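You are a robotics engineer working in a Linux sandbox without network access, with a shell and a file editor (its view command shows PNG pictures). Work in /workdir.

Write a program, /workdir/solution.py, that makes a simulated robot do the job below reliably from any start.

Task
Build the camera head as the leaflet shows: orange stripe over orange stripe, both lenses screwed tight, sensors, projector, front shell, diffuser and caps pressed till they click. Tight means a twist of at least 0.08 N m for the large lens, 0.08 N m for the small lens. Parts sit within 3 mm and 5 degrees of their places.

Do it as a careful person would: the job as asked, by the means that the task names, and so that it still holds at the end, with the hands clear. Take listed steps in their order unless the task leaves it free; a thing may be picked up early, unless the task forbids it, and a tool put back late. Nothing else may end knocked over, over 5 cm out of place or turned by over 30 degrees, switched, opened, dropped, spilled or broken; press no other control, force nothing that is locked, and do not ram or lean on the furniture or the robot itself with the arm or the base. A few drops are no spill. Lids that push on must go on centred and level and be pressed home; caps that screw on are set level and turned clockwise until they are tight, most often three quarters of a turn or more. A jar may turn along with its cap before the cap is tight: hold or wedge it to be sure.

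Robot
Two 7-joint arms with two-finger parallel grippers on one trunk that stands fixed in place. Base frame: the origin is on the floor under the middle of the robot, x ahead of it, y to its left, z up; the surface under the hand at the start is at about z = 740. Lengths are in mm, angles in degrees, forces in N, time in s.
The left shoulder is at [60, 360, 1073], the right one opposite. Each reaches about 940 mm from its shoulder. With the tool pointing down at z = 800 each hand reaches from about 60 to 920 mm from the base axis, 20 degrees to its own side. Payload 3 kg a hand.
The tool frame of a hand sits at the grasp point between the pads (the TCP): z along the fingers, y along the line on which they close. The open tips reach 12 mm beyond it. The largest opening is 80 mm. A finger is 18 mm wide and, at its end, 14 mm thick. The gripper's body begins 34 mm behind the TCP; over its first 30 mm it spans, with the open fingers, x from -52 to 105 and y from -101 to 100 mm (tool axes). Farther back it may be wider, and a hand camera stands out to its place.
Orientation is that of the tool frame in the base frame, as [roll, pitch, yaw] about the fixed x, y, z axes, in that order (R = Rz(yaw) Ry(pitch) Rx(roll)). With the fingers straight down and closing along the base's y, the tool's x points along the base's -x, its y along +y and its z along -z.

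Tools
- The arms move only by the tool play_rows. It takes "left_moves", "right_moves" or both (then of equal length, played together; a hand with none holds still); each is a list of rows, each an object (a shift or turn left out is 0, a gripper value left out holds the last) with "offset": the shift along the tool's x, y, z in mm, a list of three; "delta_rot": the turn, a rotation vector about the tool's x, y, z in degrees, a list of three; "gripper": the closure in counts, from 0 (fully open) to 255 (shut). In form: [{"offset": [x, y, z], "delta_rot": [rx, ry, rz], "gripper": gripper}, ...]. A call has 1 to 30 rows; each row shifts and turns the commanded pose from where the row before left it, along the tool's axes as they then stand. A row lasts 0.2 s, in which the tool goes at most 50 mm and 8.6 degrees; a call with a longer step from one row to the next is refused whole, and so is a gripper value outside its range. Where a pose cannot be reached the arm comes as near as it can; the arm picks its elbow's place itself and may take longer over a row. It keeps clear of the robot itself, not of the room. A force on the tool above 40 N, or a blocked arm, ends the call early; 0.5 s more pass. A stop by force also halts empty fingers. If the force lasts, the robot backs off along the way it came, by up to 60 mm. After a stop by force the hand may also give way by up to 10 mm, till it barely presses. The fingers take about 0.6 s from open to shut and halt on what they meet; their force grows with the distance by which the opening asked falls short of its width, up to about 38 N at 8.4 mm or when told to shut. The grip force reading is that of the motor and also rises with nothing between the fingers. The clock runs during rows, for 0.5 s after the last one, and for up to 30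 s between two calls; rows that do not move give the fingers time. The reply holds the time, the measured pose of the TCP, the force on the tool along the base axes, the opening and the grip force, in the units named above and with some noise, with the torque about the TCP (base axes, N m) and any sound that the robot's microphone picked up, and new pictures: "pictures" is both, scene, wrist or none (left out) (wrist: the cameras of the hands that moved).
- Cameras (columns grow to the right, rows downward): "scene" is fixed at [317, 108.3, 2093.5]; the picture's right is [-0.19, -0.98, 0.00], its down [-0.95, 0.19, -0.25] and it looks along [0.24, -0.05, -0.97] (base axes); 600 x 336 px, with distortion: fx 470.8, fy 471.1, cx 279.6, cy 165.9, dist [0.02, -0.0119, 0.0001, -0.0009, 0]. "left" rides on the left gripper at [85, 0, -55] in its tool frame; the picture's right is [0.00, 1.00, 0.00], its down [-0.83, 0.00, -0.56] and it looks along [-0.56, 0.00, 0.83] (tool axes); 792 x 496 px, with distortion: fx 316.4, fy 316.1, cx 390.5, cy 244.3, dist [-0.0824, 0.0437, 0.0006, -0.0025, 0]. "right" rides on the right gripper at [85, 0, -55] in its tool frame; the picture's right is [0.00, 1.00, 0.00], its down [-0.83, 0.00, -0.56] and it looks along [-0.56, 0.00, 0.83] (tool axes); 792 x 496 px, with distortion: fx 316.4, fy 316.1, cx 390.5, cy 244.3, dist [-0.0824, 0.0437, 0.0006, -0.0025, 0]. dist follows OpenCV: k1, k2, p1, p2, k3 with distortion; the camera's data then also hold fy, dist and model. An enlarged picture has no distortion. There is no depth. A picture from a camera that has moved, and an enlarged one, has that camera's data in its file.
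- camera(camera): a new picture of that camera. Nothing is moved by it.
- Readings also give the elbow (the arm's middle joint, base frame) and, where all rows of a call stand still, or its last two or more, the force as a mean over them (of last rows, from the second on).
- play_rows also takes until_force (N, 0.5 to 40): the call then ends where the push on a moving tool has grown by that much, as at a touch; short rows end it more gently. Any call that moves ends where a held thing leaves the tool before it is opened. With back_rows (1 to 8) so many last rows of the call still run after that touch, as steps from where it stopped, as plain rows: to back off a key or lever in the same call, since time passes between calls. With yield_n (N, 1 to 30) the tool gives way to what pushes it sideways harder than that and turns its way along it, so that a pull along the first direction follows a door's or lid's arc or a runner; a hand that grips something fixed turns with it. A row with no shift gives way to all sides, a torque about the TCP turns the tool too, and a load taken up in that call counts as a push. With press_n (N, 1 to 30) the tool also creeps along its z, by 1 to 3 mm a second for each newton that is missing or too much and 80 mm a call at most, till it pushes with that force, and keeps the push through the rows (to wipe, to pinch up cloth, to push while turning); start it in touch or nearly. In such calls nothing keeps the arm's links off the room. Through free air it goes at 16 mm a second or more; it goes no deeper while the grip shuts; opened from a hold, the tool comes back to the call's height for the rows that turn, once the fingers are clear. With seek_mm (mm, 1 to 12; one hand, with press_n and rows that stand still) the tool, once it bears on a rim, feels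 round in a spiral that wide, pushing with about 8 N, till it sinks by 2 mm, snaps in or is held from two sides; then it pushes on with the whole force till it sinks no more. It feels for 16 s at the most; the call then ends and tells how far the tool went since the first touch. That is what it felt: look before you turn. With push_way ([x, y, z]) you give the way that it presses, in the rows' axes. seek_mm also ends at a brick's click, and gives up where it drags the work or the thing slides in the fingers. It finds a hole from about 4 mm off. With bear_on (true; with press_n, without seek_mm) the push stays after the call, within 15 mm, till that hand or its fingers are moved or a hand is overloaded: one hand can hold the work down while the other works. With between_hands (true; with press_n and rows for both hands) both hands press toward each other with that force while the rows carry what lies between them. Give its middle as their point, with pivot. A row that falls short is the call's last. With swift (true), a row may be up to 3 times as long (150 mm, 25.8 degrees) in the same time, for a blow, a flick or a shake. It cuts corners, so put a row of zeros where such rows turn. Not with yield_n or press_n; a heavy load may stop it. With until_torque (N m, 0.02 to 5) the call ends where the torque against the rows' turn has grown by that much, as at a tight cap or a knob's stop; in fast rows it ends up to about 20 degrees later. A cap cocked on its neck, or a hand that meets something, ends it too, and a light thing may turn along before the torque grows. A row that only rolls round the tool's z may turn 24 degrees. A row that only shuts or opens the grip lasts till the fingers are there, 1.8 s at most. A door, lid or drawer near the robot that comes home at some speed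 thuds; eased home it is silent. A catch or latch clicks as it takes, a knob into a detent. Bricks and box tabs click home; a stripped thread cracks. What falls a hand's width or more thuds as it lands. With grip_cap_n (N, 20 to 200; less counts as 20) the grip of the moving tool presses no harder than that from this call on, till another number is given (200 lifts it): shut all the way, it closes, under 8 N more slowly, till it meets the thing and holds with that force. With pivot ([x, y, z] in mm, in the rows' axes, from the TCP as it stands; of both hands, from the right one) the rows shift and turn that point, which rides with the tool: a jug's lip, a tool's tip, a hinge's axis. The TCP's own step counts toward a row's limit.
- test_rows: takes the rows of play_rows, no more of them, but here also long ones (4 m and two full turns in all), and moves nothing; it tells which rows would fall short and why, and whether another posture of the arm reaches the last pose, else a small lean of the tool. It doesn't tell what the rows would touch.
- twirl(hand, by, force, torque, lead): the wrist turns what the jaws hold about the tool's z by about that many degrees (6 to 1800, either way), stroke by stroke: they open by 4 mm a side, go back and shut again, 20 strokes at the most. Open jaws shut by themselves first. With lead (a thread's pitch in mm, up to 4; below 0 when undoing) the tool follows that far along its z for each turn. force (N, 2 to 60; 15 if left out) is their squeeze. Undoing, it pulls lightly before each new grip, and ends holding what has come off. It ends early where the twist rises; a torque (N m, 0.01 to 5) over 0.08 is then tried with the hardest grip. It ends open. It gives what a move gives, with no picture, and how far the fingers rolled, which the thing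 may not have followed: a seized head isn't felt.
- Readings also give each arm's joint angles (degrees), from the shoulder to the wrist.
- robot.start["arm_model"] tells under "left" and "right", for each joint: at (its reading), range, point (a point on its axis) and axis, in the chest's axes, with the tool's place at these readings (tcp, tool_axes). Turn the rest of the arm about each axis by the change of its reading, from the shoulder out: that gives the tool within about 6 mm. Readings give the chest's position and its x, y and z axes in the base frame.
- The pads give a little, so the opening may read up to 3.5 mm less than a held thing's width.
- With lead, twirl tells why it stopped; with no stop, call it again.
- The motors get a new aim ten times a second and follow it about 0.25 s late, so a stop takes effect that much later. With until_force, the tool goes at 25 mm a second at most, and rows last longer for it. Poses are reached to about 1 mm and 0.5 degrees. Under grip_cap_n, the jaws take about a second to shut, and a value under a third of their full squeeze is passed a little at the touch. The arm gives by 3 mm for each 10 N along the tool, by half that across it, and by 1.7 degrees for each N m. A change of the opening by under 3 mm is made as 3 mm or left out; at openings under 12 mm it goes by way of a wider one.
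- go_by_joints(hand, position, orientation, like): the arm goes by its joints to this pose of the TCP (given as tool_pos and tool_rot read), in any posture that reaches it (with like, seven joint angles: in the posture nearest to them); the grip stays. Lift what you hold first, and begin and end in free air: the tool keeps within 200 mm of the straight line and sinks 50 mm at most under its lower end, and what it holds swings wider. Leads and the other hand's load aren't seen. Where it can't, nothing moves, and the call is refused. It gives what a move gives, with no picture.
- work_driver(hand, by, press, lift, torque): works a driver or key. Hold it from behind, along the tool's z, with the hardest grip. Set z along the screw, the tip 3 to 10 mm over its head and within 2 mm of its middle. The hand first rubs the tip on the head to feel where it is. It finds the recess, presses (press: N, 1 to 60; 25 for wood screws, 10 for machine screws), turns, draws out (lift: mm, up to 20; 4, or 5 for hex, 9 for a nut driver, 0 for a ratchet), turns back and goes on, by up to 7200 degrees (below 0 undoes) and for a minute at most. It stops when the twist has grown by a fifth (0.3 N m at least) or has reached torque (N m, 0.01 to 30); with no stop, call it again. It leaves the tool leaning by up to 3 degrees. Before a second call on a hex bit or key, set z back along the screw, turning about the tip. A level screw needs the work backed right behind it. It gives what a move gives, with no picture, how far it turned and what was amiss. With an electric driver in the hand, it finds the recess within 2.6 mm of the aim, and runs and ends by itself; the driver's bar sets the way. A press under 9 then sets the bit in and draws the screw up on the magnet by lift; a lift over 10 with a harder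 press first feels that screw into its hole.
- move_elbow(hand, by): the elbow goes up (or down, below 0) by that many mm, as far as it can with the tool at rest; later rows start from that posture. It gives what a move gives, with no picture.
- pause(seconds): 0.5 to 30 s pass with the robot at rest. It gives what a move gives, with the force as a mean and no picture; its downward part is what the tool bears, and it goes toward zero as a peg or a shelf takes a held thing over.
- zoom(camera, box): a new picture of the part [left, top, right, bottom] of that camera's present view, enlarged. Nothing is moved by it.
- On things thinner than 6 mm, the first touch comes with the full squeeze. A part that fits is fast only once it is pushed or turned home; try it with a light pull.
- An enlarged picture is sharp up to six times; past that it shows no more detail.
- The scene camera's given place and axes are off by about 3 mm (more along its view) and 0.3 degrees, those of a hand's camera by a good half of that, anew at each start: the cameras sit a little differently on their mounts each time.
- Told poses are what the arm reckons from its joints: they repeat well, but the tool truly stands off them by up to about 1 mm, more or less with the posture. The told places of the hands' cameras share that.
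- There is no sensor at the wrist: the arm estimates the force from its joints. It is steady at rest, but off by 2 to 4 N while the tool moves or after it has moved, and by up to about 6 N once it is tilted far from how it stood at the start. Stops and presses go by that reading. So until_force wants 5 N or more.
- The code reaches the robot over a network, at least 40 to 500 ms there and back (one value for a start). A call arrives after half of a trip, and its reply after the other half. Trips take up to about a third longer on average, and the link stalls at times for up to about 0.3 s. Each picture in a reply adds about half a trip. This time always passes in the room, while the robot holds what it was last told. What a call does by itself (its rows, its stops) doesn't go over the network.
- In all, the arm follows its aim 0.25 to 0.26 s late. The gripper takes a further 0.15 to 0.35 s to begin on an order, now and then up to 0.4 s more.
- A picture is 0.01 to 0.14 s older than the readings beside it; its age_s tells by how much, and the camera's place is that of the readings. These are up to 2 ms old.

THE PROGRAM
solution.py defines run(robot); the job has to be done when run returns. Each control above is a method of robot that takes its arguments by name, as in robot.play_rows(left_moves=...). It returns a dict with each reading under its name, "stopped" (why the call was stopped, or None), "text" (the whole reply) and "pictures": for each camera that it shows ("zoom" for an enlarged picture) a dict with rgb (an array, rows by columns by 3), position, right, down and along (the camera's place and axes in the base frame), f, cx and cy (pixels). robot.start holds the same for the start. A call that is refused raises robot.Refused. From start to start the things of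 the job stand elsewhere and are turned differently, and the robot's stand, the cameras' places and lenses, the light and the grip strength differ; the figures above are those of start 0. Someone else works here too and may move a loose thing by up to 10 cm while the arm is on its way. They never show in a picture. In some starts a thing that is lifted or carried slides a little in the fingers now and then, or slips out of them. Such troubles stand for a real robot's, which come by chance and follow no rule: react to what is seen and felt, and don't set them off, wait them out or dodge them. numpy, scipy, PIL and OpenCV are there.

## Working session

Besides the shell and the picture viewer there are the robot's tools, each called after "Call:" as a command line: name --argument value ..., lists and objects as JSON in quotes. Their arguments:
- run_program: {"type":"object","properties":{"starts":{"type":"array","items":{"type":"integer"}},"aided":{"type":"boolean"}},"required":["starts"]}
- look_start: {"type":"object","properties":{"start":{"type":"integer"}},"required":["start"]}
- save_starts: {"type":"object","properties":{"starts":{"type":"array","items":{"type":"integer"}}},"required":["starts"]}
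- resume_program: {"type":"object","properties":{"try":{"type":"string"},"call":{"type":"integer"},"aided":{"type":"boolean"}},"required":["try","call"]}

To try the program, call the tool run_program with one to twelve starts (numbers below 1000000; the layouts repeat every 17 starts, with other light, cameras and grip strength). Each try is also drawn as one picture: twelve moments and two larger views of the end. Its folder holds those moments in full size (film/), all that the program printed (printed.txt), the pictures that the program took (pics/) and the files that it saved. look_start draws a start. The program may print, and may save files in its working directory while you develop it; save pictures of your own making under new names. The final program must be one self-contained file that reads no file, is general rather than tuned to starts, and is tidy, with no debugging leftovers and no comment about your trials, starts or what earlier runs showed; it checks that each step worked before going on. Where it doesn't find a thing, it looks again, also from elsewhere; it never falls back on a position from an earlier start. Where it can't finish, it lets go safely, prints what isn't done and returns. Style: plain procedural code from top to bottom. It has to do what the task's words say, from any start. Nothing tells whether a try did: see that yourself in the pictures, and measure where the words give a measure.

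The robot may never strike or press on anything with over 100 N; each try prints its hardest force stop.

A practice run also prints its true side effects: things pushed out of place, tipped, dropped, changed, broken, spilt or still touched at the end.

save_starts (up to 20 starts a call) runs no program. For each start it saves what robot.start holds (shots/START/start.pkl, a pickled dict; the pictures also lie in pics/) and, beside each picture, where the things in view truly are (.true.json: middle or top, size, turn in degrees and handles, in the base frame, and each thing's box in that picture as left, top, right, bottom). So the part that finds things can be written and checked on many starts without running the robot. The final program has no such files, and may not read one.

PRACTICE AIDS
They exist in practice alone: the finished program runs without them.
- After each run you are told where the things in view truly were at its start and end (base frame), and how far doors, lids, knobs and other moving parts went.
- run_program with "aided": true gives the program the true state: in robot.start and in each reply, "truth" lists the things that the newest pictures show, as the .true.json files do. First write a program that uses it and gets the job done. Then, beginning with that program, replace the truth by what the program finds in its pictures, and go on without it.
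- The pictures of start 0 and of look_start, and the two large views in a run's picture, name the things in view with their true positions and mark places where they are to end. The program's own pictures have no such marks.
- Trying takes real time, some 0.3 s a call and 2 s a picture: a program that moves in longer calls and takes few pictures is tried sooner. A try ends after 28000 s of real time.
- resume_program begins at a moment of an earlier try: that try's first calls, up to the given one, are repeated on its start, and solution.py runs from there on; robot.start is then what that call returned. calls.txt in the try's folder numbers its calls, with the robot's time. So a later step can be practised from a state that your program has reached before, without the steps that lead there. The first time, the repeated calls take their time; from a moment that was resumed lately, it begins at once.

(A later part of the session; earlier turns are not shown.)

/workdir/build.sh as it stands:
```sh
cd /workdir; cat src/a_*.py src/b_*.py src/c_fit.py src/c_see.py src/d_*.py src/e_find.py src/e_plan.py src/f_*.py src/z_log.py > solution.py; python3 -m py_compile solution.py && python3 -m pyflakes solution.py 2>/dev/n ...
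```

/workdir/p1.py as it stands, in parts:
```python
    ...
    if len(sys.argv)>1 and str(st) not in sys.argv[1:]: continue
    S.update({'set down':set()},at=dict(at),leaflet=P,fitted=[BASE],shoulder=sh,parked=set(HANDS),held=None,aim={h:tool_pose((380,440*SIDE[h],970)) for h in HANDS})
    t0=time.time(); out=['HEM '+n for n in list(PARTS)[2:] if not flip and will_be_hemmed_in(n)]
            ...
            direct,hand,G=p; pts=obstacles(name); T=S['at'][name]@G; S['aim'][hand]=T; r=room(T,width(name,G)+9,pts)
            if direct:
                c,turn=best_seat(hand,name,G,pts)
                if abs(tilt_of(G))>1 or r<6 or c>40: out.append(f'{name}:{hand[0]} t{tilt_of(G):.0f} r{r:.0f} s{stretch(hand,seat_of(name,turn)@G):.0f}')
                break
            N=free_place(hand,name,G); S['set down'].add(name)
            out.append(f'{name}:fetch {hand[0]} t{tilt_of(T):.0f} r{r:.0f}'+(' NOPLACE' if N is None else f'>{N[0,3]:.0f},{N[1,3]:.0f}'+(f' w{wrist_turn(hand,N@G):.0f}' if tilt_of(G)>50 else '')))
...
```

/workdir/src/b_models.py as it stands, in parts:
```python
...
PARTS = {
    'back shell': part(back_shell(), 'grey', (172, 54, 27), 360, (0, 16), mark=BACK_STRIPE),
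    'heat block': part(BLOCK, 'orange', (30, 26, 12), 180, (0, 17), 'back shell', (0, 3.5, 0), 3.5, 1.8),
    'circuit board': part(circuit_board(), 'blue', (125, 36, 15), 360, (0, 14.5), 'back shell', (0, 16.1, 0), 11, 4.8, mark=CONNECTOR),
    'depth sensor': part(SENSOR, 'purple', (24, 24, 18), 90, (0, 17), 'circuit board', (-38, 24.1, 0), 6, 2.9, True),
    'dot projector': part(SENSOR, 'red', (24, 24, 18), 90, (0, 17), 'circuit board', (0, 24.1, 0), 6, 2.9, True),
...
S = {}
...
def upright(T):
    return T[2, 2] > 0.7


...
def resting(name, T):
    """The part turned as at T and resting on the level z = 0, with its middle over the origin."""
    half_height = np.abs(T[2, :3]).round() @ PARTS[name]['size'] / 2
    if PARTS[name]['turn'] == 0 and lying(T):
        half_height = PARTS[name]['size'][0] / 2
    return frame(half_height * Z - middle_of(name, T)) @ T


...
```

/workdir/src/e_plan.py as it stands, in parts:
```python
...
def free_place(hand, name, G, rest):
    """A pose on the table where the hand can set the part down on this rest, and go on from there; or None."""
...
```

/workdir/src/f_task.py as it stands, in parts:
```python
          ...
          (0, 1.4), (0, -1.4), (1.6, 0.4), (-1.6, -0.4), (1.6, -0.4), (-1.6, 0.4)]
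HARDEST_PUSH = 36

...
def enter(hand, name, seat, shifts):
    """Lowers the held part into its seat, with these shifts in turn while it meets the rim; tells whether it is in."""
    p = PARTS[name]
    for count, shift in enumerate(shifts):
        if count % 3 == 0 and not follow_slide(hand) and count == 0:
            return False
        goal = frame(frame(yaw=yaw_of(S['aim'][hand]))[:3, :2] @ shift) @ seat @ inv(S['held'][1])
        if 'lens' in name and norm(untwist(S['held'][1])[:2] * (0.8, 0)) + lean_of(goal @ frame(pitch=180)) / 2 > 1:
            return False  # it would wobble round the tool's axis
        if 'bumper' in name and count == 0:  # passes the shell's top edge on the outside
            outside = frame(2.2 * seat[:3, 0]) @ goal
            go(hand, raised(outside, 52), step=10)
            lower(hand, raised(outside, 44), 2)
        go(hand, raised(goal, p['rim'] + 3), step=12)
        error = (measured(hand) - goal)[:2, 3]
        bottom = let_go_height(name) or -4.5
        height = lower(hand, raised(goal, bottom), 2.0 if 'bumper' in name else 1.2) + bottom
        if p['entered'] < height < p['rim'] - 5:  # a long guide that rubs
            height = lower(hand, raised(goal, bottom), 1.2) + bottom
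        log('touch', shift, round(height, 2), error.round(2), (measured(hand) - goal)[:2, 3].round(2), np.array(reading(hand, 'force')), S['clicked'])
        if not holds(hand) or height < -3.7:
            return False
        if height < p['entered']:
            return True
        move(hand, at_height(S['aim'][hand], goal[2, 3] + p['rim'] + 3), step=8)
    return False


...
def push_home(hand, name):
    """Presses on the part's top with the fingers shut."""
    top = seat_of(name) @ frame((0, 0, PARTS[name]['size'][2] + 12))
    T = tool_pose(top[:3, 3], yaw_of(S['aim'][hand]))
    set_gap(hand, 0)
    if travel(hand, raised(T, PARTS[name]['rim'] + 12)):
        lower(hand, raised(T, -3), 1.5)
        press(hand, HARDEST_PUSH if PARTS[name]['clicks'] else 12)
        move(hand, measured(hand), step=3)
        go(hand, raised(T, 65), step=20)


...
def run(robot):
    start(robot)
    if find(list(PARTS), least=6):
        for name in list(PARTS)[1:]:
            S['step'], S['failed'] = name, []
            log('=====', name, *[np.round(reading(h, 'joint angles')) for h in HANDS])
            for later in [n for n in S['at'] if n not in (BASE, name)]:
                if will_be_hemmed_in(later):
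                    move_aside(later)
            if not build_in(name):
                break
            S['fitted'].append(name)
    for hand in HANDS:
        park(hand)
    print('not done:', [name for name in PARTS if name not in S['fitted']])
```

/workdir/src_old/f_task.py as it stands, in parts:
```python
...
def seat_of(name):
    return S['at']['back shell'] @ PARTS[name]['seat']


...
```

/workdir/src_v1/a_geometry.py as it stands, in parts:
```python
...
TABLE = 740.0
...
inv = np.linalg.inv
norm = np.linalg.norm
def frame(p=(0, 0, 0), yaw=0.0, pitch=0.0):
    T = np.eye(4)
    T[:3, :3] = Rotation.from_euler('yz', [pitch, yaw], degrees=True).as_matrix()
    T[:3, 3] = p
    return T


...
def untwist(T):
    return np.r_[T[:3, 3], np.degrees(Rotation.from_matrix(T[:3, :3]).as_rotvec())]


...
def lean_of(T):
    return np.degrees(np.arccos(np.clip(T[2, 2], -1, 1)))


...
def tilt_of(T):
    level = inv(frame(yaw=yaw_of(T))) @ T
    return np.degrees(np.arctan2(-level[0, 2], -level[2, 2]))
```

```bash
cd /workdir; python3 - <<'E'
def sub(f,a,b,n=1):
    s=open(f).read()
    assert s.count(a)==n,(f,a,s.count(a))
    open(f,'w').write(s.replace(a,b))
sub('src/f_task.py',"HARDEST_PUSH = 36","HARDEST_PUSH = 35")
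sub('src/f_task.py',"top = seat_of(name) @ frame((0, 0, PARTS[name]['size'][2] + 12))","top = seat_of(name) @ frame((PARTS[name]['grip'][0], 0, PARTS[name]['size'][2] + 12))")
sub('src/f_task.py',"norm(untwist(S['held'][1])[:2] * (0.8, 0)) + lean_of(goal @ frame(pitch=180)) / 2 > 1:","(abs(S['held'][1][0, 3]) > 1.3 or abs(tilt_of(goal)) > 2):")
sub('p1.py',"S.update({'set down':set()},","S.update({'set down':set()},failed=[],")
sub('p1.py',"            if direct:\n","            if direct and upright(S['at'][name]):\n")
sub('p1.py',"N=free_place(hand,name,G);","N=free_place(hand,name,G,resting(name,S['at'][name]@G@frame(pitch=90*direct)@inv(G)));")
sub('p1.py',"    for name in list(PARTS)[1:]:\n","""    P2=P[P[:,2]>TABLE+95]; dl=min(norm(P2[:,:2]-seat_of(n)[:2,3],axis=1).min() for n in ('small lens','large lens')) if len(P2) else 999
    if dl<160 and not flip: out.append(f'LEAF {dl:.0f}')
    for name in list(PARTS)[1:]:
""")
E
sh build.sh; (python3 d2.py > o1.txt 2>&1; cut -c1-200 o1.txt | sed 's/\] [0-9]* \[.*/]/' ; python3 p1.py 2>&1 | cut -c1-330)
```

```text
0 []
1 []
2 []
3 []
4 []
5 []
6 []
7 []
9 []
10 ['small lens s=0.59 d=2 dy=0 ']
11 []
12 []
13 []
14 []
15 ['back shell s=0.89 d=6 dy=-0 ']
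16 ['dot projector s=0.89 d=7 dy=-4 ']
31.818840980529785
0 0 8s second bumper:l t15 r31 s686 | small lens:fetch r t-35 r4>560,20 w116 | small cap:r t-8 r40 s685
1 0 3s depth sensor:fetch l t0 r4>460,0 | second bumper:fetch l t-8 r36>560,-80
1 90 0s depth sensor:l t-0 r4 s522
2 0 2s heat block:l t15 r20 s632 | first bumper:fetch l t0 r21>580,-20 | second bumper:r t-0 r6 s670
4 0 2s depth sensor:l t-8 r18 s648 | dot projector:fetch l t-22 r11>520,-80 | colour sensor:fetch l t-15 r40>520,-80 | second bumper:fetch r t-0 r15>520,-60
4 90 0s depth sensor:fetch l t-15 r19>520,-80 | dot projector:fetch l t-22 r11>520,-80 | colour sensor:l t-8 r40 s690
5 0 7s second bumper:fetch r t0 r40>540,-40 | small lens:fetch r t-35 r3>540,-20 w130
7 0 2s depth sensor:fetch r t-0 r9>480,-60 | dot projector:fetch l t-28 r18>480,-60 | second bumper:l t-8 r40 s703 | diffuser:r t-0 r40 s512
7 90 0s dot projector:fetch l t-28 r18>480,-60
9 0 7s dot projector:l t8 r9 s632 | colour sensor:fetch l t-22 r17>520,-20 | front shell:fetch r t-0 r40>460,-40 | second bumper:fetch l t0 r34>520,0 | small lens:fetch r t-35 r4>520,-20 w128 | small cap:r t-8 r15 s556
9 90 0s dot projector:l t-8 r17 s605 | colour sensor:fetch l t-22 r17>520,-20
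10 0 2s HEM small lens | circuit board:r t-0 r5 s652 | dot projector:fetch l t-0 r35>560,40 | small lens:NONE | large cap:l t-0 r5 s574
10 90 0s depth sensor:l t-0 r5 s578
11 0 2s colour sensor:l t-8 r40 s694
11 90 0s dot projector:l t-0 r3 s687 | colour sensor:l t-8 r40 s694
12 0 2s circuit board:fetch l t0 r40>460,80 | colour sensor:fetch l t-0 r40>600,-20
12 90 0s colour sensor:fetch l t-0 r40>600,-20
13 0 2s colour sensor:fetch l t-22 r29>520,-60
13 90 0s colour sensor:fetch l t-22 r29>520,-60
14 0 2s front shell:fetch r t-0 r40>460,-140
16 0 2s dot projector:fetch l t-15 r25>600,60 | first bumper:l t-15 r25 s687
16 90 0s dot projector:l t-8 r20 s637
```

Call:
run_program --starts '[119,120,121,123,124,126,128,129,130,132,133,135]'

```text
start 119: the program ran to its end; ended at 1142 s after 539 calls; force stops 0; side effects: none; picture: runs/025_start119/film.png
truly, at the start (base frame, mm): camera back shell middle [718.0, 29.0, 753.0], turned -6.0 degrees; copper heat block middle [474.0, -1.0, 746.0], turned 94.0 degrees; circuit board middle [750.0, 194.0, 747.0], turned 8.0 degrees; end bumper middle [541.0, -40.0, 762.0], turned 106.0 degrees; end bumper middle [564.0, 168.0, 762.0], turned -131.0 degrees; depth sensor middle [720.0, 133.0, 749.0], turned -90.0 degrees; dot projector middle [791.0, 266.0, 749.0], turned 62.0 degrees; colour sensor middle [661.0, 256.0, 749.0], turned 67.0 degrees; camera front shell middle [584.0, -250.0, 758.0], turned -91.0 degrees; large lens middle [632.0, -63.0, 758.0], turned -105.0 degrees; large lens cap middle [795.0, -126.0, 746.0], turned -75.0 degrees; small lens middle [734.0, -181.0, 752.0], turned 104.0 degrees; small lens cap middle [791.0, -242.0, 746.0], turned 155.0 degrees; projector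 diffuser middle [731.0, -232.0, 747.0], turned -118.0 degrees
truly, at the end (base frame, mm): camera back shell middle [718.0, 29.0, 753.0], turned -11.0 degrees; circuit board middle [718.0, 29.0, 763.0], turned -11.0 degrees; end bumper middle [795.0, 14.0, 765.0], turned -11.0 degrees; end bumper middle [642.0, 44.0, 765.0], turned 169.0 degrees; depth sensor middle [681.0, 36.0, 773.0], turned -11.0 degrees; dot projector middle [718.0, 29.0, 773.0], turned 169.0 degrees; colour sensor middle [755.0, 22.0, 773.0], turned 169.0 degrees; camera front shell middle [718.0, 29.0, 772.0], turned -11.0 degrees; large lens middle [681.0, 36.0, 802.0], turned 36.0 degrees; large lens cap middle [681.0, 36.0, 820.0], turned -72.0 degrees; small lens middle [755.0, 21.0, 799.0], turned -118.0 degrees; small lens cap middle [755.0, 21.0, 814.0], turned 173.0 degrees; projector diffuser middle [718.0, 29.0, 794.0], turned 171.0 degrees
not done: []

start 120: the program ran to its end; ended at 974 s after 526 calls; force stops 0; side effects: none; picture: runs/025_start120/film.png
truly, at the start (base frame, mm): camera back shell middle [610.0, 49.0, 753.0], turned 5.0 degrees; copper heat block middle [649.0, 180.0, 746.0], turned 25.0 degrees; circuit board middle [427.0, 288.0, 747.0], turned -111.0 degrees; end bumper middle [732.0, 208.0, 762.0], turned 143.0 degrees; end bumper middle [833.0, 350.0, 762.0], turned 54.0 degrees; depth sensor middle [753.0, 56.0, 749.0], turned 150.0 degrees; dot projector middle [672.0, 241.0, 749.0], turned 38.0 degrees; colour sensor middle [627.0, 338.0, 749.0], turned 142.0 degrees; camera front shell middle [523.0, -162.0, 758.0], turned -82.0 degrees; large lens middle [730.0, -1.0, 758.0], turned -91.0 degrees; large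 lens cap middle [653.0, -36.0, 746.0], turned -98.0 degrees; small lens middle [683.0, -188.0, 755.0], turned -65.0 degrees; small lens cap middle [750.0, -160.0, 746.0], turned -99.0 degrees; projector diffuser middle [736.0, -227.0, 747.0], turned -81.0 degrees; leaflet middle [904.0, 68.0, 873.0], turned -91.0 degrees
truly, at the end (base frame, mm): camera back shell middle [610.0, 50.0, 753.0], turned -6.0 degrees; copper heat block middle [610.0, 50.0, 750.0], turned -6.0 degrees; end bumper middle [532.0, 58.0, 765.0], turned 174.0 degrees; end bumper middle [687.0, 41.0, 765.0], turned -6.0 degrees; depth sensor middle [571.0, 53.0, 773.0], turned -6.0 degrees; dot projector middle [609.0, 49.0, 773.0], turned -6.0 degrees; colour sensor middle [647.0, 46.0, 773.0], turned -6.0 degrees; camera front shell middle [610.0, 50.0, 772.0], turned -6.0 degrees; large lens middle [572.0, 54.0, 802.0], turned -108.0 degrees; large lens cap middle [572.0, 54.0, 820.0], turned -179.0 degrees; small lens middle [647.0, 46.0, 799.0], turned -69.0 degrees; small lens cap middle [647.0, 46.0, 814.0], turned -105.0 degrees; projector diffuser middle [610.0, 50.0, 794.0], turned -132.0 degrees
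not done: []

start 121: the program ran to its end; ended at 702 s after 411 calls; force stops 0; side effects: none; picture: runs/025_start121/film.png
truly, at the start (base frame, mm): camera back shell middle [696.0, -39.0, 753.0], turned 88.0 degrees; copper heat block middle [874.0, 241.0, 746.0], turned -64.0 degrees; circuit board middle [610.0, 172.0, 747.0], turned 3.0 degrees; end bumper middle [766.0, -13.0, 762.0], turned -37.0 degrees; end bumper middle [564.0, -51.0, 762.0], turned 93.0 degrees; depth sensor middle [743.0, 183.0, 749.0], turned -125.0 degrees; dot projector middle [727.0, 93.0, 749.0], turned -117.0 degrees; colour sensor middle [766.0, 237.0, 749.0], turned 111.0 degrees; camera front shell middle [496.0, -268.0, 758.0], turned -82.0 degrees; large lens middle [610.0, -200.0, 758.0], turned -62.0 degrees; large lens cap middle [740.0, -203.0, 746.0], turned -112.0 degrees; small lens middle [679.0, -288.0, 755.0], turned -51.0 degrees; small lens cap middle [797.0, -271.0, 746.0], turned -110.0 degrees; projector diffuser middle [818.0, -202.0, 747.0], turned -120.0 degrees
truly, at the end (base frame, mm): camera back shell middle [695.0, -49.0, 753.0], turned 88.0 degrees; copper heat block middle [695.0, -48.0, 750.0], turned -92.0 degrees; circuit board middle [695.0, -49.0, 763.0], turned 88.0 degrees; end bumper middle [700.0, 71.0, 748.0], turned -2.0 degrees; end bumper middle [692.0, -127.0, 765.0], turned -92.0 degrees; depth sensor middle [694.0, -87.0, 773.0], turned -92.0 degrees; dot projector middle [695.0, -49.0, 773.0], turned -92.0 degrees; colour sensor middle [696.0, -11.0, 773.0], turned -92.0 degrees; camera front shell middle [695.0, -49.0, 772.0], turned 88.0 degrees; large lens middle [610.0, -200.0, 758.0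], turned -62.0 degrees; large lens cap middle [740.0, -203.0, 746.0], turned -112.0 degrees; small lens middle [679.0, -288.0, 755.0], turned -51.0 degrees; small lens cap middle [797.0, -271.0, 746.0], turned -110.0 degrees; projector diffuser middle [818.0, -202.0, 747.0], turned -120.0 degrees
not done: ['second bumper', 'small lens', 'large lens', 'diffuser', 'large cap', 'small cap']

start 123: the program ran to its end; ended at 1760 s after 997 calls; force stops 0; side effects: none; picture: runs/025_start123/film.png
truly, at the start (base frame, mm): camera back shell middle [616.0, -166.0, 753.0], turned -98.0 degrees; copper heat block middle [534.0, -159.0, 746.0], turned -109.0 degrees; circuit board middle [504.0, 164.0, 747.0], turned -171.0 degrees; end bumper middle [769.0, -200.0, 762.0], turned -60.0 degrees; end bumper middle [651.0, 289.0, 762.0], turned -120.0 degrees; depth sensor middle [792.0, 58.0, 749.0], turned -83.0 degrees; dot projector middle [848.0, 95.0, 749.0], turned 141.0 degrees; colour sensor middle [838.0, 193.0, 749.0], turned -109.0 degrees; camera front shell middle [567.0, -442.0, 758.0], turned -89.0 degrees; large lens middle [705.0, -212.0, 758.0], turned -103.0 degrees; large lens cap middle [767.0, -293.0, 746.0], turned -89.0 degrees; small lens middle [544.0, -305.0, 755.0], turned -108.0 degrees; small lens cap middle [626.0, -314.0, 746.0], turned -64.0 degrees; projector diffuser middle [682.0, -279.0, 747.0], turned -5.0 degrees; leaflet middle [919.0, -162.0, 873.0], turned -90.0 degrees
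truly, at the end (base frame, mm): camera back shell middle [603.0, -162.0, 753.0], turned -115.0 degrees; copper heat block middle [603.0, -162.0, 750.0], turned -115.0 degrees; circuit board middle [603.0, -162.0, 763.0], turned -115.0 degrees; end bumper middle [570.0, -232.0, 765.0], turned -115.0 degrees; end bumper middle [636.0, -91.0, 765.0], turned 64.0 degrees; depth sensor middle [619.0, -127.0, 773.0], turned 65.0 degrees; dot projector middle [603.0, -162.0, 773.0], turned -115.0 degrees; colour sensor middle [587.0, -196.0, 773.0], turned -115.0 degrees; camera front shell middle [603.0, -162.0, 772.0], turned -115.0 degrees; large lens middle [619.0, -127.0, 802.0], turned 25.0 degrees; large lens cap middle [767.0, -293.0, 746.0], turned -89.0 degrees; small lens middle [587.0, -196.0, 799.0], turned -117.0 degrees; small lens cap middle [626.0, -314.0, 746.0], turned -64.0 degrees; projector diffuser middle [682.0, -279.0, 747.0], turned -5.0 degrees
not done: ['large lens', 'diffuser', 'large cap', 'small cap']

start 124: the program ran to its end; ended at 1477 s after 781 calls; force stops 0; side effects: none; picture: runs/025_start124/film.png
truly, at the start (base frame, mm): camera back shell middle [635.0, -112.0, 753.0], turned -102.0 degrees; copper heat block middle [696.0, 13.0, 746.0], turned 97.0 degrees; circuit board middle [377.0, 101.0, 747.0], turned -82.0 degrees; end bumper middle [634.0, 123.0, 762.0], turned 90.0 degrees; end bumper middle [529.0, -110.0, 762.0], turned -41.0 degrees; depth sensor middle [618.0, 57.0, 749.0], turned 62.0 degrees; dot projector middle [620.0, 183.0, 749.0], turned -108.0 degrees; colour sensor middle [754.0, 255.0, 749.0], turned -54.0 degrees; camera front shell middle [509.0, -267.0, 758.0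], turned -78.0 degrees; large lens middle [649.0, -246.0, 758.0], turned -99.0 degrees; large lens cap middle [718.0, -254.0, 746.0], turned 70.0 degrees; small lens middle [639.0, -328.0, 752.0], turned -9.0 degrees; small lens cap middle [703.0, -309.0, 746.0], turned -92.0 degrees; projector diffuser middle [681.0, -388.0, 747.0], turned -119.0 degrees
truly, at the end (base frame, mm): camera back shell middle [637.0, -111.0, 753.0], turned -129.0 degrees; copper heat block middle [637.0, -111.0, 750.0], turned 51.0 degrees; end bumper middle [588.0, -172.0, 765.0], turned -129.0 degrees; end bumper middle [686.0, -50.0, 765.0], turned 51.0 degrees; depth sensor middle [661.0, -81.0, 773.0], turned 51.0 degrees; dot projector middle [637.0, -111.0, 773.0], turned -129.0 degrees; colour sensor middle [613.0, -140.0, 773.0], turned 51.0 degrees; camera front shell middle [637.0, -111.0, 772.0], turned -129.0 degrees; large lens middle [661.0, -81.0, 802.0], turned -31.0 degrees; large lens cap middle [661.0, -81.0, 820.0], turned 61.0 degrees; small lens middle [613.0, -140.0, 799.0], turned 60.0 degrees; small lens cap middle [613.0, -140.0, 814.0], turned -86.0 degrees; projector diffuser middle [637.0, -111.0, 794.0], turned 96.0 degrees
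not done: []

start 126: the program ran to its end; ended at 1389 s after 716 calls; force stops 0; side effects: none; picture: runs/025_start126/film.png
truly, at the start (base frame, mm): camera back shell middle [609.0, -130.0, 753.0], turned -66.0 degrees; copper heat block middle [666.0, 56.0, 746.0], turned -99.0 degrees; circuit board middle [453.0, 214.0, 747.0], turned 29.0 degrees; end bumper middle [668.0, 177.0, 762.0], turned 4.0 degrees; end bumper middle [606.0, 325.0, 762.0], turned -108.0 degrees; depth sensor middle [763.0, -57.0, 749.0], turned -11.0 degrees; dot projector middle [860.0, 82.0, 749.0], turned 48.0 degrees; colour sensor middle [821.0, 235.0, 749.0], turned -81.0 degrees; camera front shell middle [575.0, -341.0, 758.0], turned -98.0 degrees; large lens middle [731.0, -199.0, 758.0], turned -53.0 degrees; large lens cap middle [777.0, -116.0, 746.0], turned -80.0 degrees; small lens middle [678.0, -301.0, 755.0], turned -74.0 degrees; small lens cap middle [749.0, -259.0, 746.0], turned -120.0 degrees; projector diffuser middle [743.0, -406.0, 747.0], turned -17.0 degrees; leaflet middle [937.0, -230.0, 873.0], turned -86.0 degrees
truly, at the end (base frame, mm): camera back shell middle [604.0, -137.0, 753.0], turned -99.0 degrees; copper heat block middle [604.0, -137.0, 750.0], turned -99.0 degrees; circuit board middle [604.0, -136.0, 763.0], turned -98.0 degrees; end bumper middle [593.0, -214.0, 765.0], turned -98.0 degrees; end bumper middle [615.0, -59.0, 765.0], turned 82.0 degrees; depth sensor middle [610.0, -99.0, 773.0], turned 82.0 degrees; dot projector middle [604.0, -136.0, 773.0], turned 82.0 degrees; colour sensor middle [599.0, -174.0, 773.0], turned -98.0 degrees; camera front shell middle [604.0, -137.0, 772.0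], turned -99.0 degrees; large lens middle [610.0, -99.0, 802.0], turned 14.0 degrees; large lens cap middle [610.0, -99.0, 820.0], turned -28.0 degrees; small lens middle [599.0, -174.0, 799.0], turned -51.0 degrees; small lens cap middle [599.0, -174.0, 814.0], turned -114.0 degrees; projector diffuser middle [604.0, -137.0, 794.0], turned 110.0 degrees
not done: []

start 128: the program ran to its end; ended at 1346 s after 635 calls; force stops 0; side effects: none; picture: runs/025_start128/film.png
truly, at the start (base frame, mm): camera back shell middle [619.0, -57.0, 753.0], turned 83.0 degrees; copper heat block middle [698.0, 52.0, 746.0], turned -152.0 degrees; circuit board middle [643.0, 417.0, 747.0], turned 12.0 degrees; end bumper middle [757.0, 352.0, 762.0], turned -118.0 degrees; end bumper middle [591.0, 65.0, 762.0], turned -81.0 degrees; depth sensor middle [703.0, 115.0, 749.0], turned 129.0 degrees; dot projector middle [843.0, 236.0, 749.0], turned -44.0 degrees; colour sensor middle [893.0, 366.0, 749.0], turned -62.0 degrees; camera front shell middle [490.0, -180.0, 758.0], turned -108.0 degrees; large lens middle [733.0, -40.0, 758.0], turned -74.0 degrees; large lens cap middle [747.0, -113.0, 746.0], turned 39.0 degrees; small lens middle [649.0, -216.0, 752.0], turned 139.0 degrees; small lens cap middle [819.0, -132.0, 746.0], turned -63.0 degrees; projector diffuser middle [623.0, -263.0, 747.0], turned -127.0 degrees
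truly, at the end (base frame, mm): camera back shell middle [615.0, -57.0, 753.0], turned 78.0 degrees; copper heat block middle [615.0, -57.0, 750.0], turned -102.0 degrees; circuit board middle [615.0, -57.0, 763.0], turned 78.0 degrees; end bumper middle [599.0, -134.0, 765.0], turned -102.0 degrees; end bumper middle [632.0, 19.0, 765.0], turned 78.0 degrees; depth sensor middle [607.0, -94.0, 773.0], turned 78.0 degrees; dot projector middle [615.0, -57.0, 773.0], turned -102.0 degrees; colour sensor middle [624.0, -20.0, 773.0], turned 78.0 degrees; camera front shell middle [615.0, -57.0, 772.0], turned 78.0 degrees; large lens middle [607.0, -94.0, 802.0], turned 51.0 degrees; large lens cap middle [607.0, -94.0, 820.0], turned 43.0 degrees; small lens middle [623.0, -20.0, 799.0], turned 94.0 degrees; small lens cap middle [623.0, -20.0, 814.0], turned -16.0 degrees; projector diffuser middle [615.0, -57.0, 794.0], turned -4.0 degrees
not done: []

start 129: the program ran to its end; ended at 975 s after 585 calls; force stops 0; side effects: none; picture: runs/025_start129/film.png
truly, at the start (base frame, mm): camera back shell middle [662.0, 61.0, 753.0], turned -96.0 degrees; copper heat block middle [659.0, 473.0, 746.0], turned 110.0 degrees; circuit board middle [477.0, 219.0, 747.0], turned -28.0 degrees; end bumper middle [577.0, 142.0, 762.0], turned 32.0 degrees; end bumper middle [426.0, 124.0, 762.0], turned -128.0 degrees; depth sensor middle [738.0, 113.0, 749.0], turned -164.0 degrees; dot projector middle [756.0, 224.0, 749.0], turned 56.0 degrees; colour sensor middle [752.0, 368.0, 749.0], turned -69.0 degrees; camera front shell middle [502.0, -102.0, 758.0], turned -58.0 degrees; large lens middle [598.0, -115.0, 758.0], turned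 -83.0 degrees; large lens cap middle [750.0, 15.0, 746.0], turned -53.0 degrees; small lens middle [625.0, -63.0, 752.0], turned 7.0 degrees; small lens cap middle [773.0, -205.0, 746.0], turned -53.0 degrees; projector diffuser middle [596.0, -240.0, 747.0], turned 164.0 degrees; leaflet middle [927.0, -35.0, 873.0], turned -87.0 degrees
truly, at the end (base frame, mm): camera back shell middle [663.0, 63.0, 753.0], turned -96.0 degrees; copper heat block middle [663.0, 63.0, 750.0], turned 84.0 degrees; circuit board middle [664.0, 63.0, 763.0], turned -96.0 degrees; end bumper middle [671.0, 141.0, 765.0], turned 84.0 degrees; end bumper middle [655.0, -14.0, 765.0], turned -96.0 degrees; depth sensor middle [668.0, 101.0, 773.0], turned 84.0 degrees; dot projector middle [664.0, 63.0, 773.0], turned -96.0 degrees; colour sensor middle [660.0, 25.0, 773.0], turned 84.0 degrees; camera front shell middle [663.0, 63.0, 772.0], turned -96.0 degrees; large lens middle [598.0, -115.0, 758.0], turned -83.0 degrees; large lens cap middle [750.0, 15.0, 746.0], turned -53.0 degrees; small lens middle [570.0, 29.0, 755.0], turned 161.0 degrees; small lens cap middle [773.0, -205.0, 746.0], turned -53.0 degrees; projector diffuser middle [596.0, -240.0, 747.0], turned 164.0 degrees
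not done: ['small lens', 'large lens', 'diffuser', 'large cap', 'small cap']

start 130: the program ran to its end; ended at 1262 s after 731 calls; force stops 0; side effects: none; picture: runs/025_start130/film.png
truly, at the start (base frame, mm): camera back shell middle [662.0, -123.0, 753.0], turned -94.0 degrees; copper heat block middle [482.0, -176.0, 746.0], turned 3.0 degrees; circuit board middle [787.0, -119.0, 747.0], turned 115.0 degrees; end bumper middle [569.0, 140.0, 762.0], turned -152.0 degrees; end bumper middle [482.0, -108.0, 762.0], turned 30.0 degrees; depth sensor middle [734.0, 109.0, 749.0], turned -23.0 degrees; dot projector middle [820.0, 166.0, 749.0], turned -84.0 degrees; colour sensor middle [720.0, 251.0, 749.0], turned -138.0 degrees; camera front shell middle [493.0, -331.0, 758.0], turned -114.0 degrees; large lens middle [730.0, -234.0, 758.0], turned -178.0 degrees; large lens cap middle [806.0, -225.0, 746.0], turned -73.0 degrees; small lens middle [584.0, -266.0, 755.0], turned -91.0 degrees; small lens cap middle [819.0, -315.0, 746.0], turned -121.0 degrees; projector diffuser middle [800.0, -393.0, 747.0], turned -56.0 degrees
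truly, at the end (base frame, mm): camera back shell middle [655.0, -120.0, 753.0], turned -119.0 degrees; circuit board middle [655.0, -121.0, 763.0], turned -119.0 degrees; end bumper middle [617.0, -189.0, 765.0], turned -118.0 degrees; end bumper middle [693.0, -52.0, 765.0], turned 61.0 degrees; depth sensor middle [674.0, -88.0, 773.0], turned -119.0 degrees; dot projector middle [655.0, -121.0, 773.0], turned -119.0 degrees; colour sensor middle [637.0, -154.0, 773.0], turned -119.0 degrees; camera front shell middle [655.0, -120.0, 772.0], turned -119.0 degrees; large lens middle [673.0, -87.0, 802.0], turned -102.0 degrees; large lens cap middle [673.0, -87.0, 820.0], turned -73.0 degrees; small lens middle [636.0, -154.0, 799.0], turned -120.0 degrees; small lens cap middle [636.0, -154.0, 814.0], turned -121.0 degrees; projector diffuser middle [655.0, -120.0, 794.0], turned 39.0 degrees
not done: []

start 132: the program ran to its end; ended at 856 s after 476 calls; force stops 0; side effects: none; picture: runs/025_start132/film.png
truly, at the start (base frame, mm): camera back shell middle [588.0, -137.0, 753.0], turned -123.0 degrees; copper heat block middle [468.0, -113.0, 746.0], turned 167.0 degrees; circuit board middle [659.0, 97.0, 747.0], turned -54.0 degrees; end bumper middle [618.0, 214.0, 762.0], turned 136.0 degrees; end bumper middle [519.0, 161.0, 762.0], turned 44.0 degrees; depth sensor middle [751.0, -52.0, 749.0], turned 88.0 degrees; dot projector middle [688.0, -7.0, 749.0], turned 4.0 degrees; colour sensor middle [833.0, 102.0, 749.0], turned -47.0 degrees; camera front shell middle [488.0, -342.0, 758.0], turned -91.0 degrees; large lens middle [716.0, -250.0, 758.0], turned -91.0 degrees; large lens cap middle [684.0, -306.0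, 746.0], turned -97.0 degrees; small lens middle [625.0, -360.0, 755.0], turned -79.0 degrees; small lens cap middle [754.0, -360.0, 746.0], turned -104.0 degrees; projector diffuser middle [583.0, -342.0, 747.0], turned -82.0 degrees
truly, at the end (base frame, mm): camera back shell middle [589.0, -147.0, 753.0], turned -135.0 degrees; circuit board middle [589.0, -147.0, 763.0], turned -135.0 degrees; end bumper middle [534.0, -202.0, 765.0], turned -135.0 degrees; end bumper middle [644.0, -92.0, 765.0], turned 45.0 degrees; depth sensor middle [616.0, -120.0, 773.0], turned 45.0 degrees; dot projector middle [589.0, -147.0, 773.0], turned 45.0 degrees; colour sensor middle [562.0, -174.0, 773.0], turned 45.0 degrees; camera front shell middle [589.0, -147.0, 772.0], turned -135.0 degrees; large lens middle [716.0, -250.0, 758.0], turned -91.0 degrees; large lens cap middle [684.0, -306.0, 746.0], turned -97.0 degrees; small lens middle [562.0, -174.0, 799.0], turned -61.0 degrees; small lens cap middle [754.0, -360.0, 746.0], turned -104.0 degrees; projector diffuser middle [583.0, -342.0, 747.0], turned -82.0 degrees
not done: ['small lens', 'large lens', 'diffuser', 'large cap', 'small cap']

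start 133: the program ran to its end; ended at 831 s after 427 calls; force stops 0; side effects: none; picture: runs/025_start133/film.png
truly, at the start (base frame, mm): camera back shell middle [655.0, -23.0, 753.0], turned 84.0 degrees; copper heat block middle [616.0, 119.0, 746.0], turned 60.0 degrees; circuit board middle [520.0, -196.0, 747.0], turned 108.0 degrees; end bumper middle [691.0, -210.0, 762.0], turned -166.0 degrees; end bumper middle [495.0, 24.0, 762.0], turned -146.0 degrees; depth sensor middle [760.0, 38.0, 749.0], turned -65.0 degrees; dot projector middle [683.0, 109.0, 749.0], turned -101.0 degrees; colour sensor middle [614.0, 201.0, 749.0], turned 79.0 degrees; camera front shell middle [507.0, -375.0, 758.0], turned -121.0 degrees; large lens middle [600.0, -192.0, 758.0], turned -112.0 degrees; large lens cap middle [752.0, -217.0, 746.0], turned -70.0 degrees; small lens middle [620.0, -262.0, 755.0], turned -58.0 degrees; small lens cap middle [783.0, -349.0, 746.0], turned -73.0 degrees; projector diffuser middle [599.0, -384.0, 747.0], turned 54.0 degrees; leaflet middle [926.0, -44.0, 873.0], turned -96.0 degrees
truly, at the end (base frame, mm): camera back shell middle [655.0, -25.0, 753.0], turned 81.0 degrees; copper heat block middle [654.0, -25.0, 750.0], turned -99.0 degrees; circuit board middle [655.0, -25.0, 763.0], turned 81.0 degrees; end bumper middle [666.0, 52.0, 765.0], turned 81.0 degrees; end bumper middle [643.0, -102.0, 765.0], turned -99.0 degrees; depth sensor middle [649.0, -63.0, 773.0], turned -99.0 degrees; dot projector middle [655.0, -25.0, 773.0], turned -98.0 degrees; colour sensor middle [660.0, 13.0, 773.0], turned 81.0 degrees; camera front shell middle [655.0, -25.0, 772.0], turned 81.0 degrees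; large lens middle [649.0, -62.0, 802.0], turned 16.0 degrees; large lens cap middle [649.0, -62.0, 820.0], turned -33.0 degrees; small lens middle [660.0, 13.0, 799.0], turned -50.0 degrees; small lens cap middle [660.0, 13.0, 814.0], turned -67.0 degrees; projector diffuser middle [655.0, -25.0, 794.0], turned -179.0 degrees
not done: []

start 135: the program ran to its end; ended at 1034 s after 557 calls; force stops 0; side effects: none; picture: runs/025_start135/film.png
truly, at the start (base frame, mm): camera back shell middle [686.0, -34.0, 753.0], turned -179.0 degrees; copper heat block middle [603.0, 314.0, 746.0], turned -161.0 degrees; circuit board middle [584.0, 122.0, 747.0], turned -23.0 degrees; end bumper middle [664.0, 238.0, 762.0], turned -114.0 degrees; end bumper middle [662.0, 309.0, 762.0], turned 167.0 degrees; depth sensor middle [779.0, 116.0, 749.0], turned -62.0 degrees; dot projector middle [831.0, 145.0, 749.0], turned -109.0 degrees; colour sensor middle [749.0, 365.0, 749.0], turned -99.0 degrees; camera front shell middle [492.0, -162.0, 758.0], turned -123.0 degrees; large lens middle [658.0, -105.0, 758.0], turned -93.0 degrees; large lens cap middle [765.0, -152.0, 746.0], turned -13.0 degrees; small lens middle [665.0, -245.0, 755.0], turned -54.0 degrees; small lens cap middle [763.0, -252.0, 746.0], turned -80.0 degrees; projector diffuser middle [688.0, -342.0, 747.0], turned -75.0 degrees
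truly, at the end (base frame, mm): camera back shell middle [689.0, -29.0, 753.0], turned 159.0 degrees; copper heat block middle [689.0, -29.0, 750.0], turned 159.0 degrees; circuit board middle [689.0, -30.0, 763.0], turned 159.0 degrees; end bumper middle [761.0, -58.0, 765.0], turned -21.0 degrees; end bumper middle [616.0, -1.0, 765.0], turned 159.0 degrees; depth sensor middle [724.0, -43.0, 773.0], turned -21.0 degrees; dot projector middle [689.0, -30.0, 773.0], turned -22.0 degrees; colour sensor middle [654.0, -16.0, 773.0], turned -22.0 degrees; camera front shell middle [689.0, -29.0, 772.0], turned 159.0 degrees; large lens middle [724.0, -43.0, 802.0], turned -173.0 degrees; large lens cap middle [724.0, -43.0, 820.0], turned -4.0 degrees; small lens middle [653.0, -16.0, 799.0], turned -71.0 degrees; small lens cap middle [653.0, -16.0, 814.0], turned -71.0 degrees; projector diffuser middle [689.0, -29.0, 794.0], turned -36.0 degrees
not done: []
```

```bash
cd /workdir; grep -H "DROPPED\|NOT \|PUSH\|stopped stopped\|wide\|route" runs/025*/log.txt | sed 's/runs.025_start//; s/.log.txt//' | cut -c1-190 | head -70; grep -H "twirl" runs/025*12[0346]/log.txt runs/025*132/log.txt | sed 's/runs.025_start//; s/.log.txt//; s/the twist at the wrist rose to the torque asked for/TQ/; s/fingers rolled//' | cut -c1-150 | head -70
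```

```text
121:69 NOT THERE heat block (874.6 242.9 759.4 y-153.6 lean158) (873.3 241.5 759.5 y-153.8 lean158)
121:501 PUSH HOME
121:536 NOT HOME second bumper -6.428482682851836
123:53 NOT THERE heat block (534.6 -159.0 757.6 y-18.4) (534.4 -159.3 757.0 y-18.4)
123:106 stopped stopped in row 7 (right hand): the held thing left the tool; the commanded pose is now the measured one
123:106 DROPPED circuit board 0.0 (517.4 53.1 823.3 y34.3) (504.4 164.4 779.9 y8.9)
123:585 wide right [-0.8 -0.4 -5.4 0 -0.1 0.2] 457 44 (521.2 -81.8 789.2 y119.7) [-106.3, -35.9, 140.5, 125.7, 43.8, 33.0, -118.3] chest axes: [[1.0, 0.0, 0.0004], [0.0, 1.0, -0.0001], [-0.0
123:586 wide right [-0.9 -1.1 -5.2 0.2 0 -0.2] 457 44 (521.2 -81.8 789.2 y119.7) [-106.3, -36.0, 140.6, 125.6, 43.9, 32.7, -118.7] chest axes: [[1.0, 0.0, 0.0006], [0.0, 1.0, -0.0001], [-0.0
123:590 wide right [1.5 1.7 11 -0.3 0.3 0] 451 44 (521.7 -80.5 859.4 y119.9) [-99.6, -29.5, 132.3, 127.8, 36.5, 37.3, -113.8] chest axes: [[1.0, 0.0, 0.0], [0.0, 1.0, 0.0], [0.0, 0.0, 1.0]]
123:953 NOT HOME large lens -4.8912122340907445
123:1537 NOT THERE large lens (618.4 -126.5 806.6 y141.4) (617.9 -126.2 806.1 y141.4)
124:403 stopped stopped in row 10 (right hand): the held thing left the tool; the commanded pose is now the measured one
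124:403 DROPPED first bumper 39.6 (539.6 -41.8 809.0 y77.7) (652.5 -38.3 847.0 y77.7)
124:582 stopped stopped in row 11 (right hand): the held thing left the tool; the commanded pose is now the measured one
124:582 DROPPED second bumper 0.0 (584.7 -89.3 862.0 y19.8) (537.8 -38.2 803.3 y-40.0)
124:645 NOT THERE small lens (636.8 -333.1 759.9 y171.3 lean145) (636.5 -332.7 760.5 y171.4 lean145)
124:716 wide right [18.3 11.7 -20 -8.8 -4.6 7.1] 402 120 (532.5 -62.4 792.5 y-162.4 lean128) [-54.2, -98.7, 111.7, 132.5, 132.2, 35.7, -208.6] chest axes: [[1.0, 0.0, 0.0], [0.0, 1.0, 0.0], 
124:717 wide right [18.1 10.5 -20.1 -8.8 -4.6 7.1] 402 120 (532.5 -62.4 792.5 y-162.4 lean128) [-54.1, -98.6, 111.7, 132.4, 131.9, 35.5, -208.3] chest axes: [[1.0, 0.0, 0.0], [0.0, 1.0, 0.0]
124:720 wide right [42.1 58 -55.5 -17.4 -4.6 14.4] 421 128 (513.3 -4.1 792.5 y-148.7 lean128) [-51.9, -98.4, 106.7, 135.4, 128.4, 40.1, -208.5] chest axes: [[1.0, 0.0, 0.0001], [0.0, 1.0, 0.
124:721 wide right [40.6 55.3 -54 -17.1 -4.6 14.1] 421 128 (513.3 -4.1 792.5 y-148.7 lean128) [-51.6, -98.5, 106.9, 135.3, 128.9, 40.1, -208.9] chest axes: [[1.0, 0.0, 0.0], [0.0, 1.0, 0.0],
124:840 wide right [-0.5 0.2 -0.7 -2.3 -1 1.3] 382 126 (532.8 -122.3 791.1 y-161.9 lean127) [-134.2, -27.2, 164.0, 133.9, -163.9, 31.2, 1.5] chest axes: [[1.0, 0.0, 0.0], [0.0, 1.0, 0.0], [0
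124:842 wide right [-0.4 0.2 -0.6 -2.3 -0.9 1.3] 382 126 (532.8 -122.3 791.1 y-161.9 lean127) [-134.1, -27.2, 163.9, 133.9, -163.9, 31.2, 1.5] chest axes: [[1.0, 0.0, 0.0], [0.0, 1.0, 0.0], 
124:869 stopped stopped in row 4 (right hand): the held thing left the tool; the commanded pose is now the measured one
124:869 DROPPED small lens 0.0 (559.2 40.5 788.4 y-164.4) (559.4 40.6 763.3 y-164.5)
129:96 stopped stopped in row 8 (left hand): the held thing left the tool; the commanded pose is now the measured one
129:96 DROPPED heat block 0.0 (675.9 358.5 814.9 y12.5) (660.3 473.2 782.7 y19.6)
129:114 NOT THERE heat block (695.9 358.7 757.2 y-30.6) (695.9 358.7 757.0 y-30.6)
129:633 stopped stopped in row 7 (left hand): the held thing left the tool; the commanded pose is now the measured one
129:633 DROPPED small lens 0.0 (520.4 -0.0 783.3 y-133.5) (556.2 34.0 778.7 y-158.7)
132:771 NOT HOME small lens None
120:641 twirl (646.6 51.9 809.8 y-76.4) [': 800.0', 'strokes: 6']
120:700 twirl (647.1 51.4 808.2 y63.2) [': 631.0', 'strokes: 6', 'stopped: TQ']
120:712 twirl (646.7 50.7 808.2 y51.1) [': 2.0', 'strokes: 2', 'stopped: TQ']
120:793 twirl (571.1 52.7 813.7 y-81.1) [': 800.0', 'strokes: 6']
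120:853 twirl (571.4 53.1 812.6 y57.0) [': 631.0', 'strokes: 6', 'stopped: TQ']
120:866 twirl (571.2 53.0 812.6 y44.5) [': 2.0', 'strokes: 2', 'stopped: TQ']
123:729 twirl (610.5 -207.2 809.8 y1.4) [': 800.0', 'strokes: 6']
123:780 twirl (610.0 -206.8 808.4 y-32.0) [': 623.0', 'strokes: 6', 'stopped: TQ']
123:794 twirl (610.3 -206.9 808.5 y-55.7) [': 17.0', 'strokes: 2', 'stopped: TQ']
123:880 twirl (622.4 -131.9 814.4 y0.8) [': 800.0', 'strokes: 6']
123:934 twirl (622.4 -131.3 813.3 y-37.8) [': 603.0', 'strokes: 6', 'stopped: TQ']
123:949 twirl (622.7 -131.7 813.3 y-56.9) [': 17.0', 'strokes: 2', 'stopped: TQ']
124:963 twirl (627.0 -149.9 810.8 y177.3) [': 800.0', 'strokes: 6']
124:1022 twirl (626.8 -150.3 808.6 y-105.2) [': 614.0', 'strokes: 6', 'stopped: TQ']
124:1034 twirl (626.7 -150.3 808.8 y-119.6) [': 2.0', 'strokes: 2', 'stopped: TQ']
124:1165 twirl (660.5 -81.4 814.7 y-31.4) [': 800.0', 'strokes: 6']
124:1226 twirl (660.4 -81.8 814.2 y50.7) [': 614.0', 'strokes: 6', 'stopped: TQ']
124:1239 twirl (660.5 -82.6 814.3 y37.7) [': 2.0', 'strokes: 2', 'stopped: TQ']
126:899 twirl (629.3 -170.9 810.5 y34.0) [': 800.0', 'strokes: 6']
126:949 twirl (629.0 -172.1 808.8 y-7.8) [': 616.0', 'strokes: 6', 'stopped: TQ']
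126:961 twirl (628.7 -172.4 808.8 y-22.7) [': 2.0', 'strokes: 2', 'stopped: TQ']
126:1048 twirl (609.0 -99.1 813.3 y24.1) [': 800.0', 'strokes: 6']
126:1100 twirl (610.1 -99.6 811.8 y-20.1) [': 622.0', 'strokes: 6', 'stopped: TQ']
126:1113 twirl (610.2 -99.7 811.8 y-40.1) [': 11.0', 'strokes: 2', 'stopped: TQ']
132:701 twirl (564.8 -172.3 808.7 y-23.2) [': 800.0', 'strokes: 6']
132:751 twirl (562.4 -172.8 807.2 y-59.9) [': 592.0', 'strokes: 6', 'stopped: TQ']
132:765 twirl (561.9 -172.7 807.2 y-72.2) [': 2.0', 'strokes: 2', 'stopped: TQ']
```

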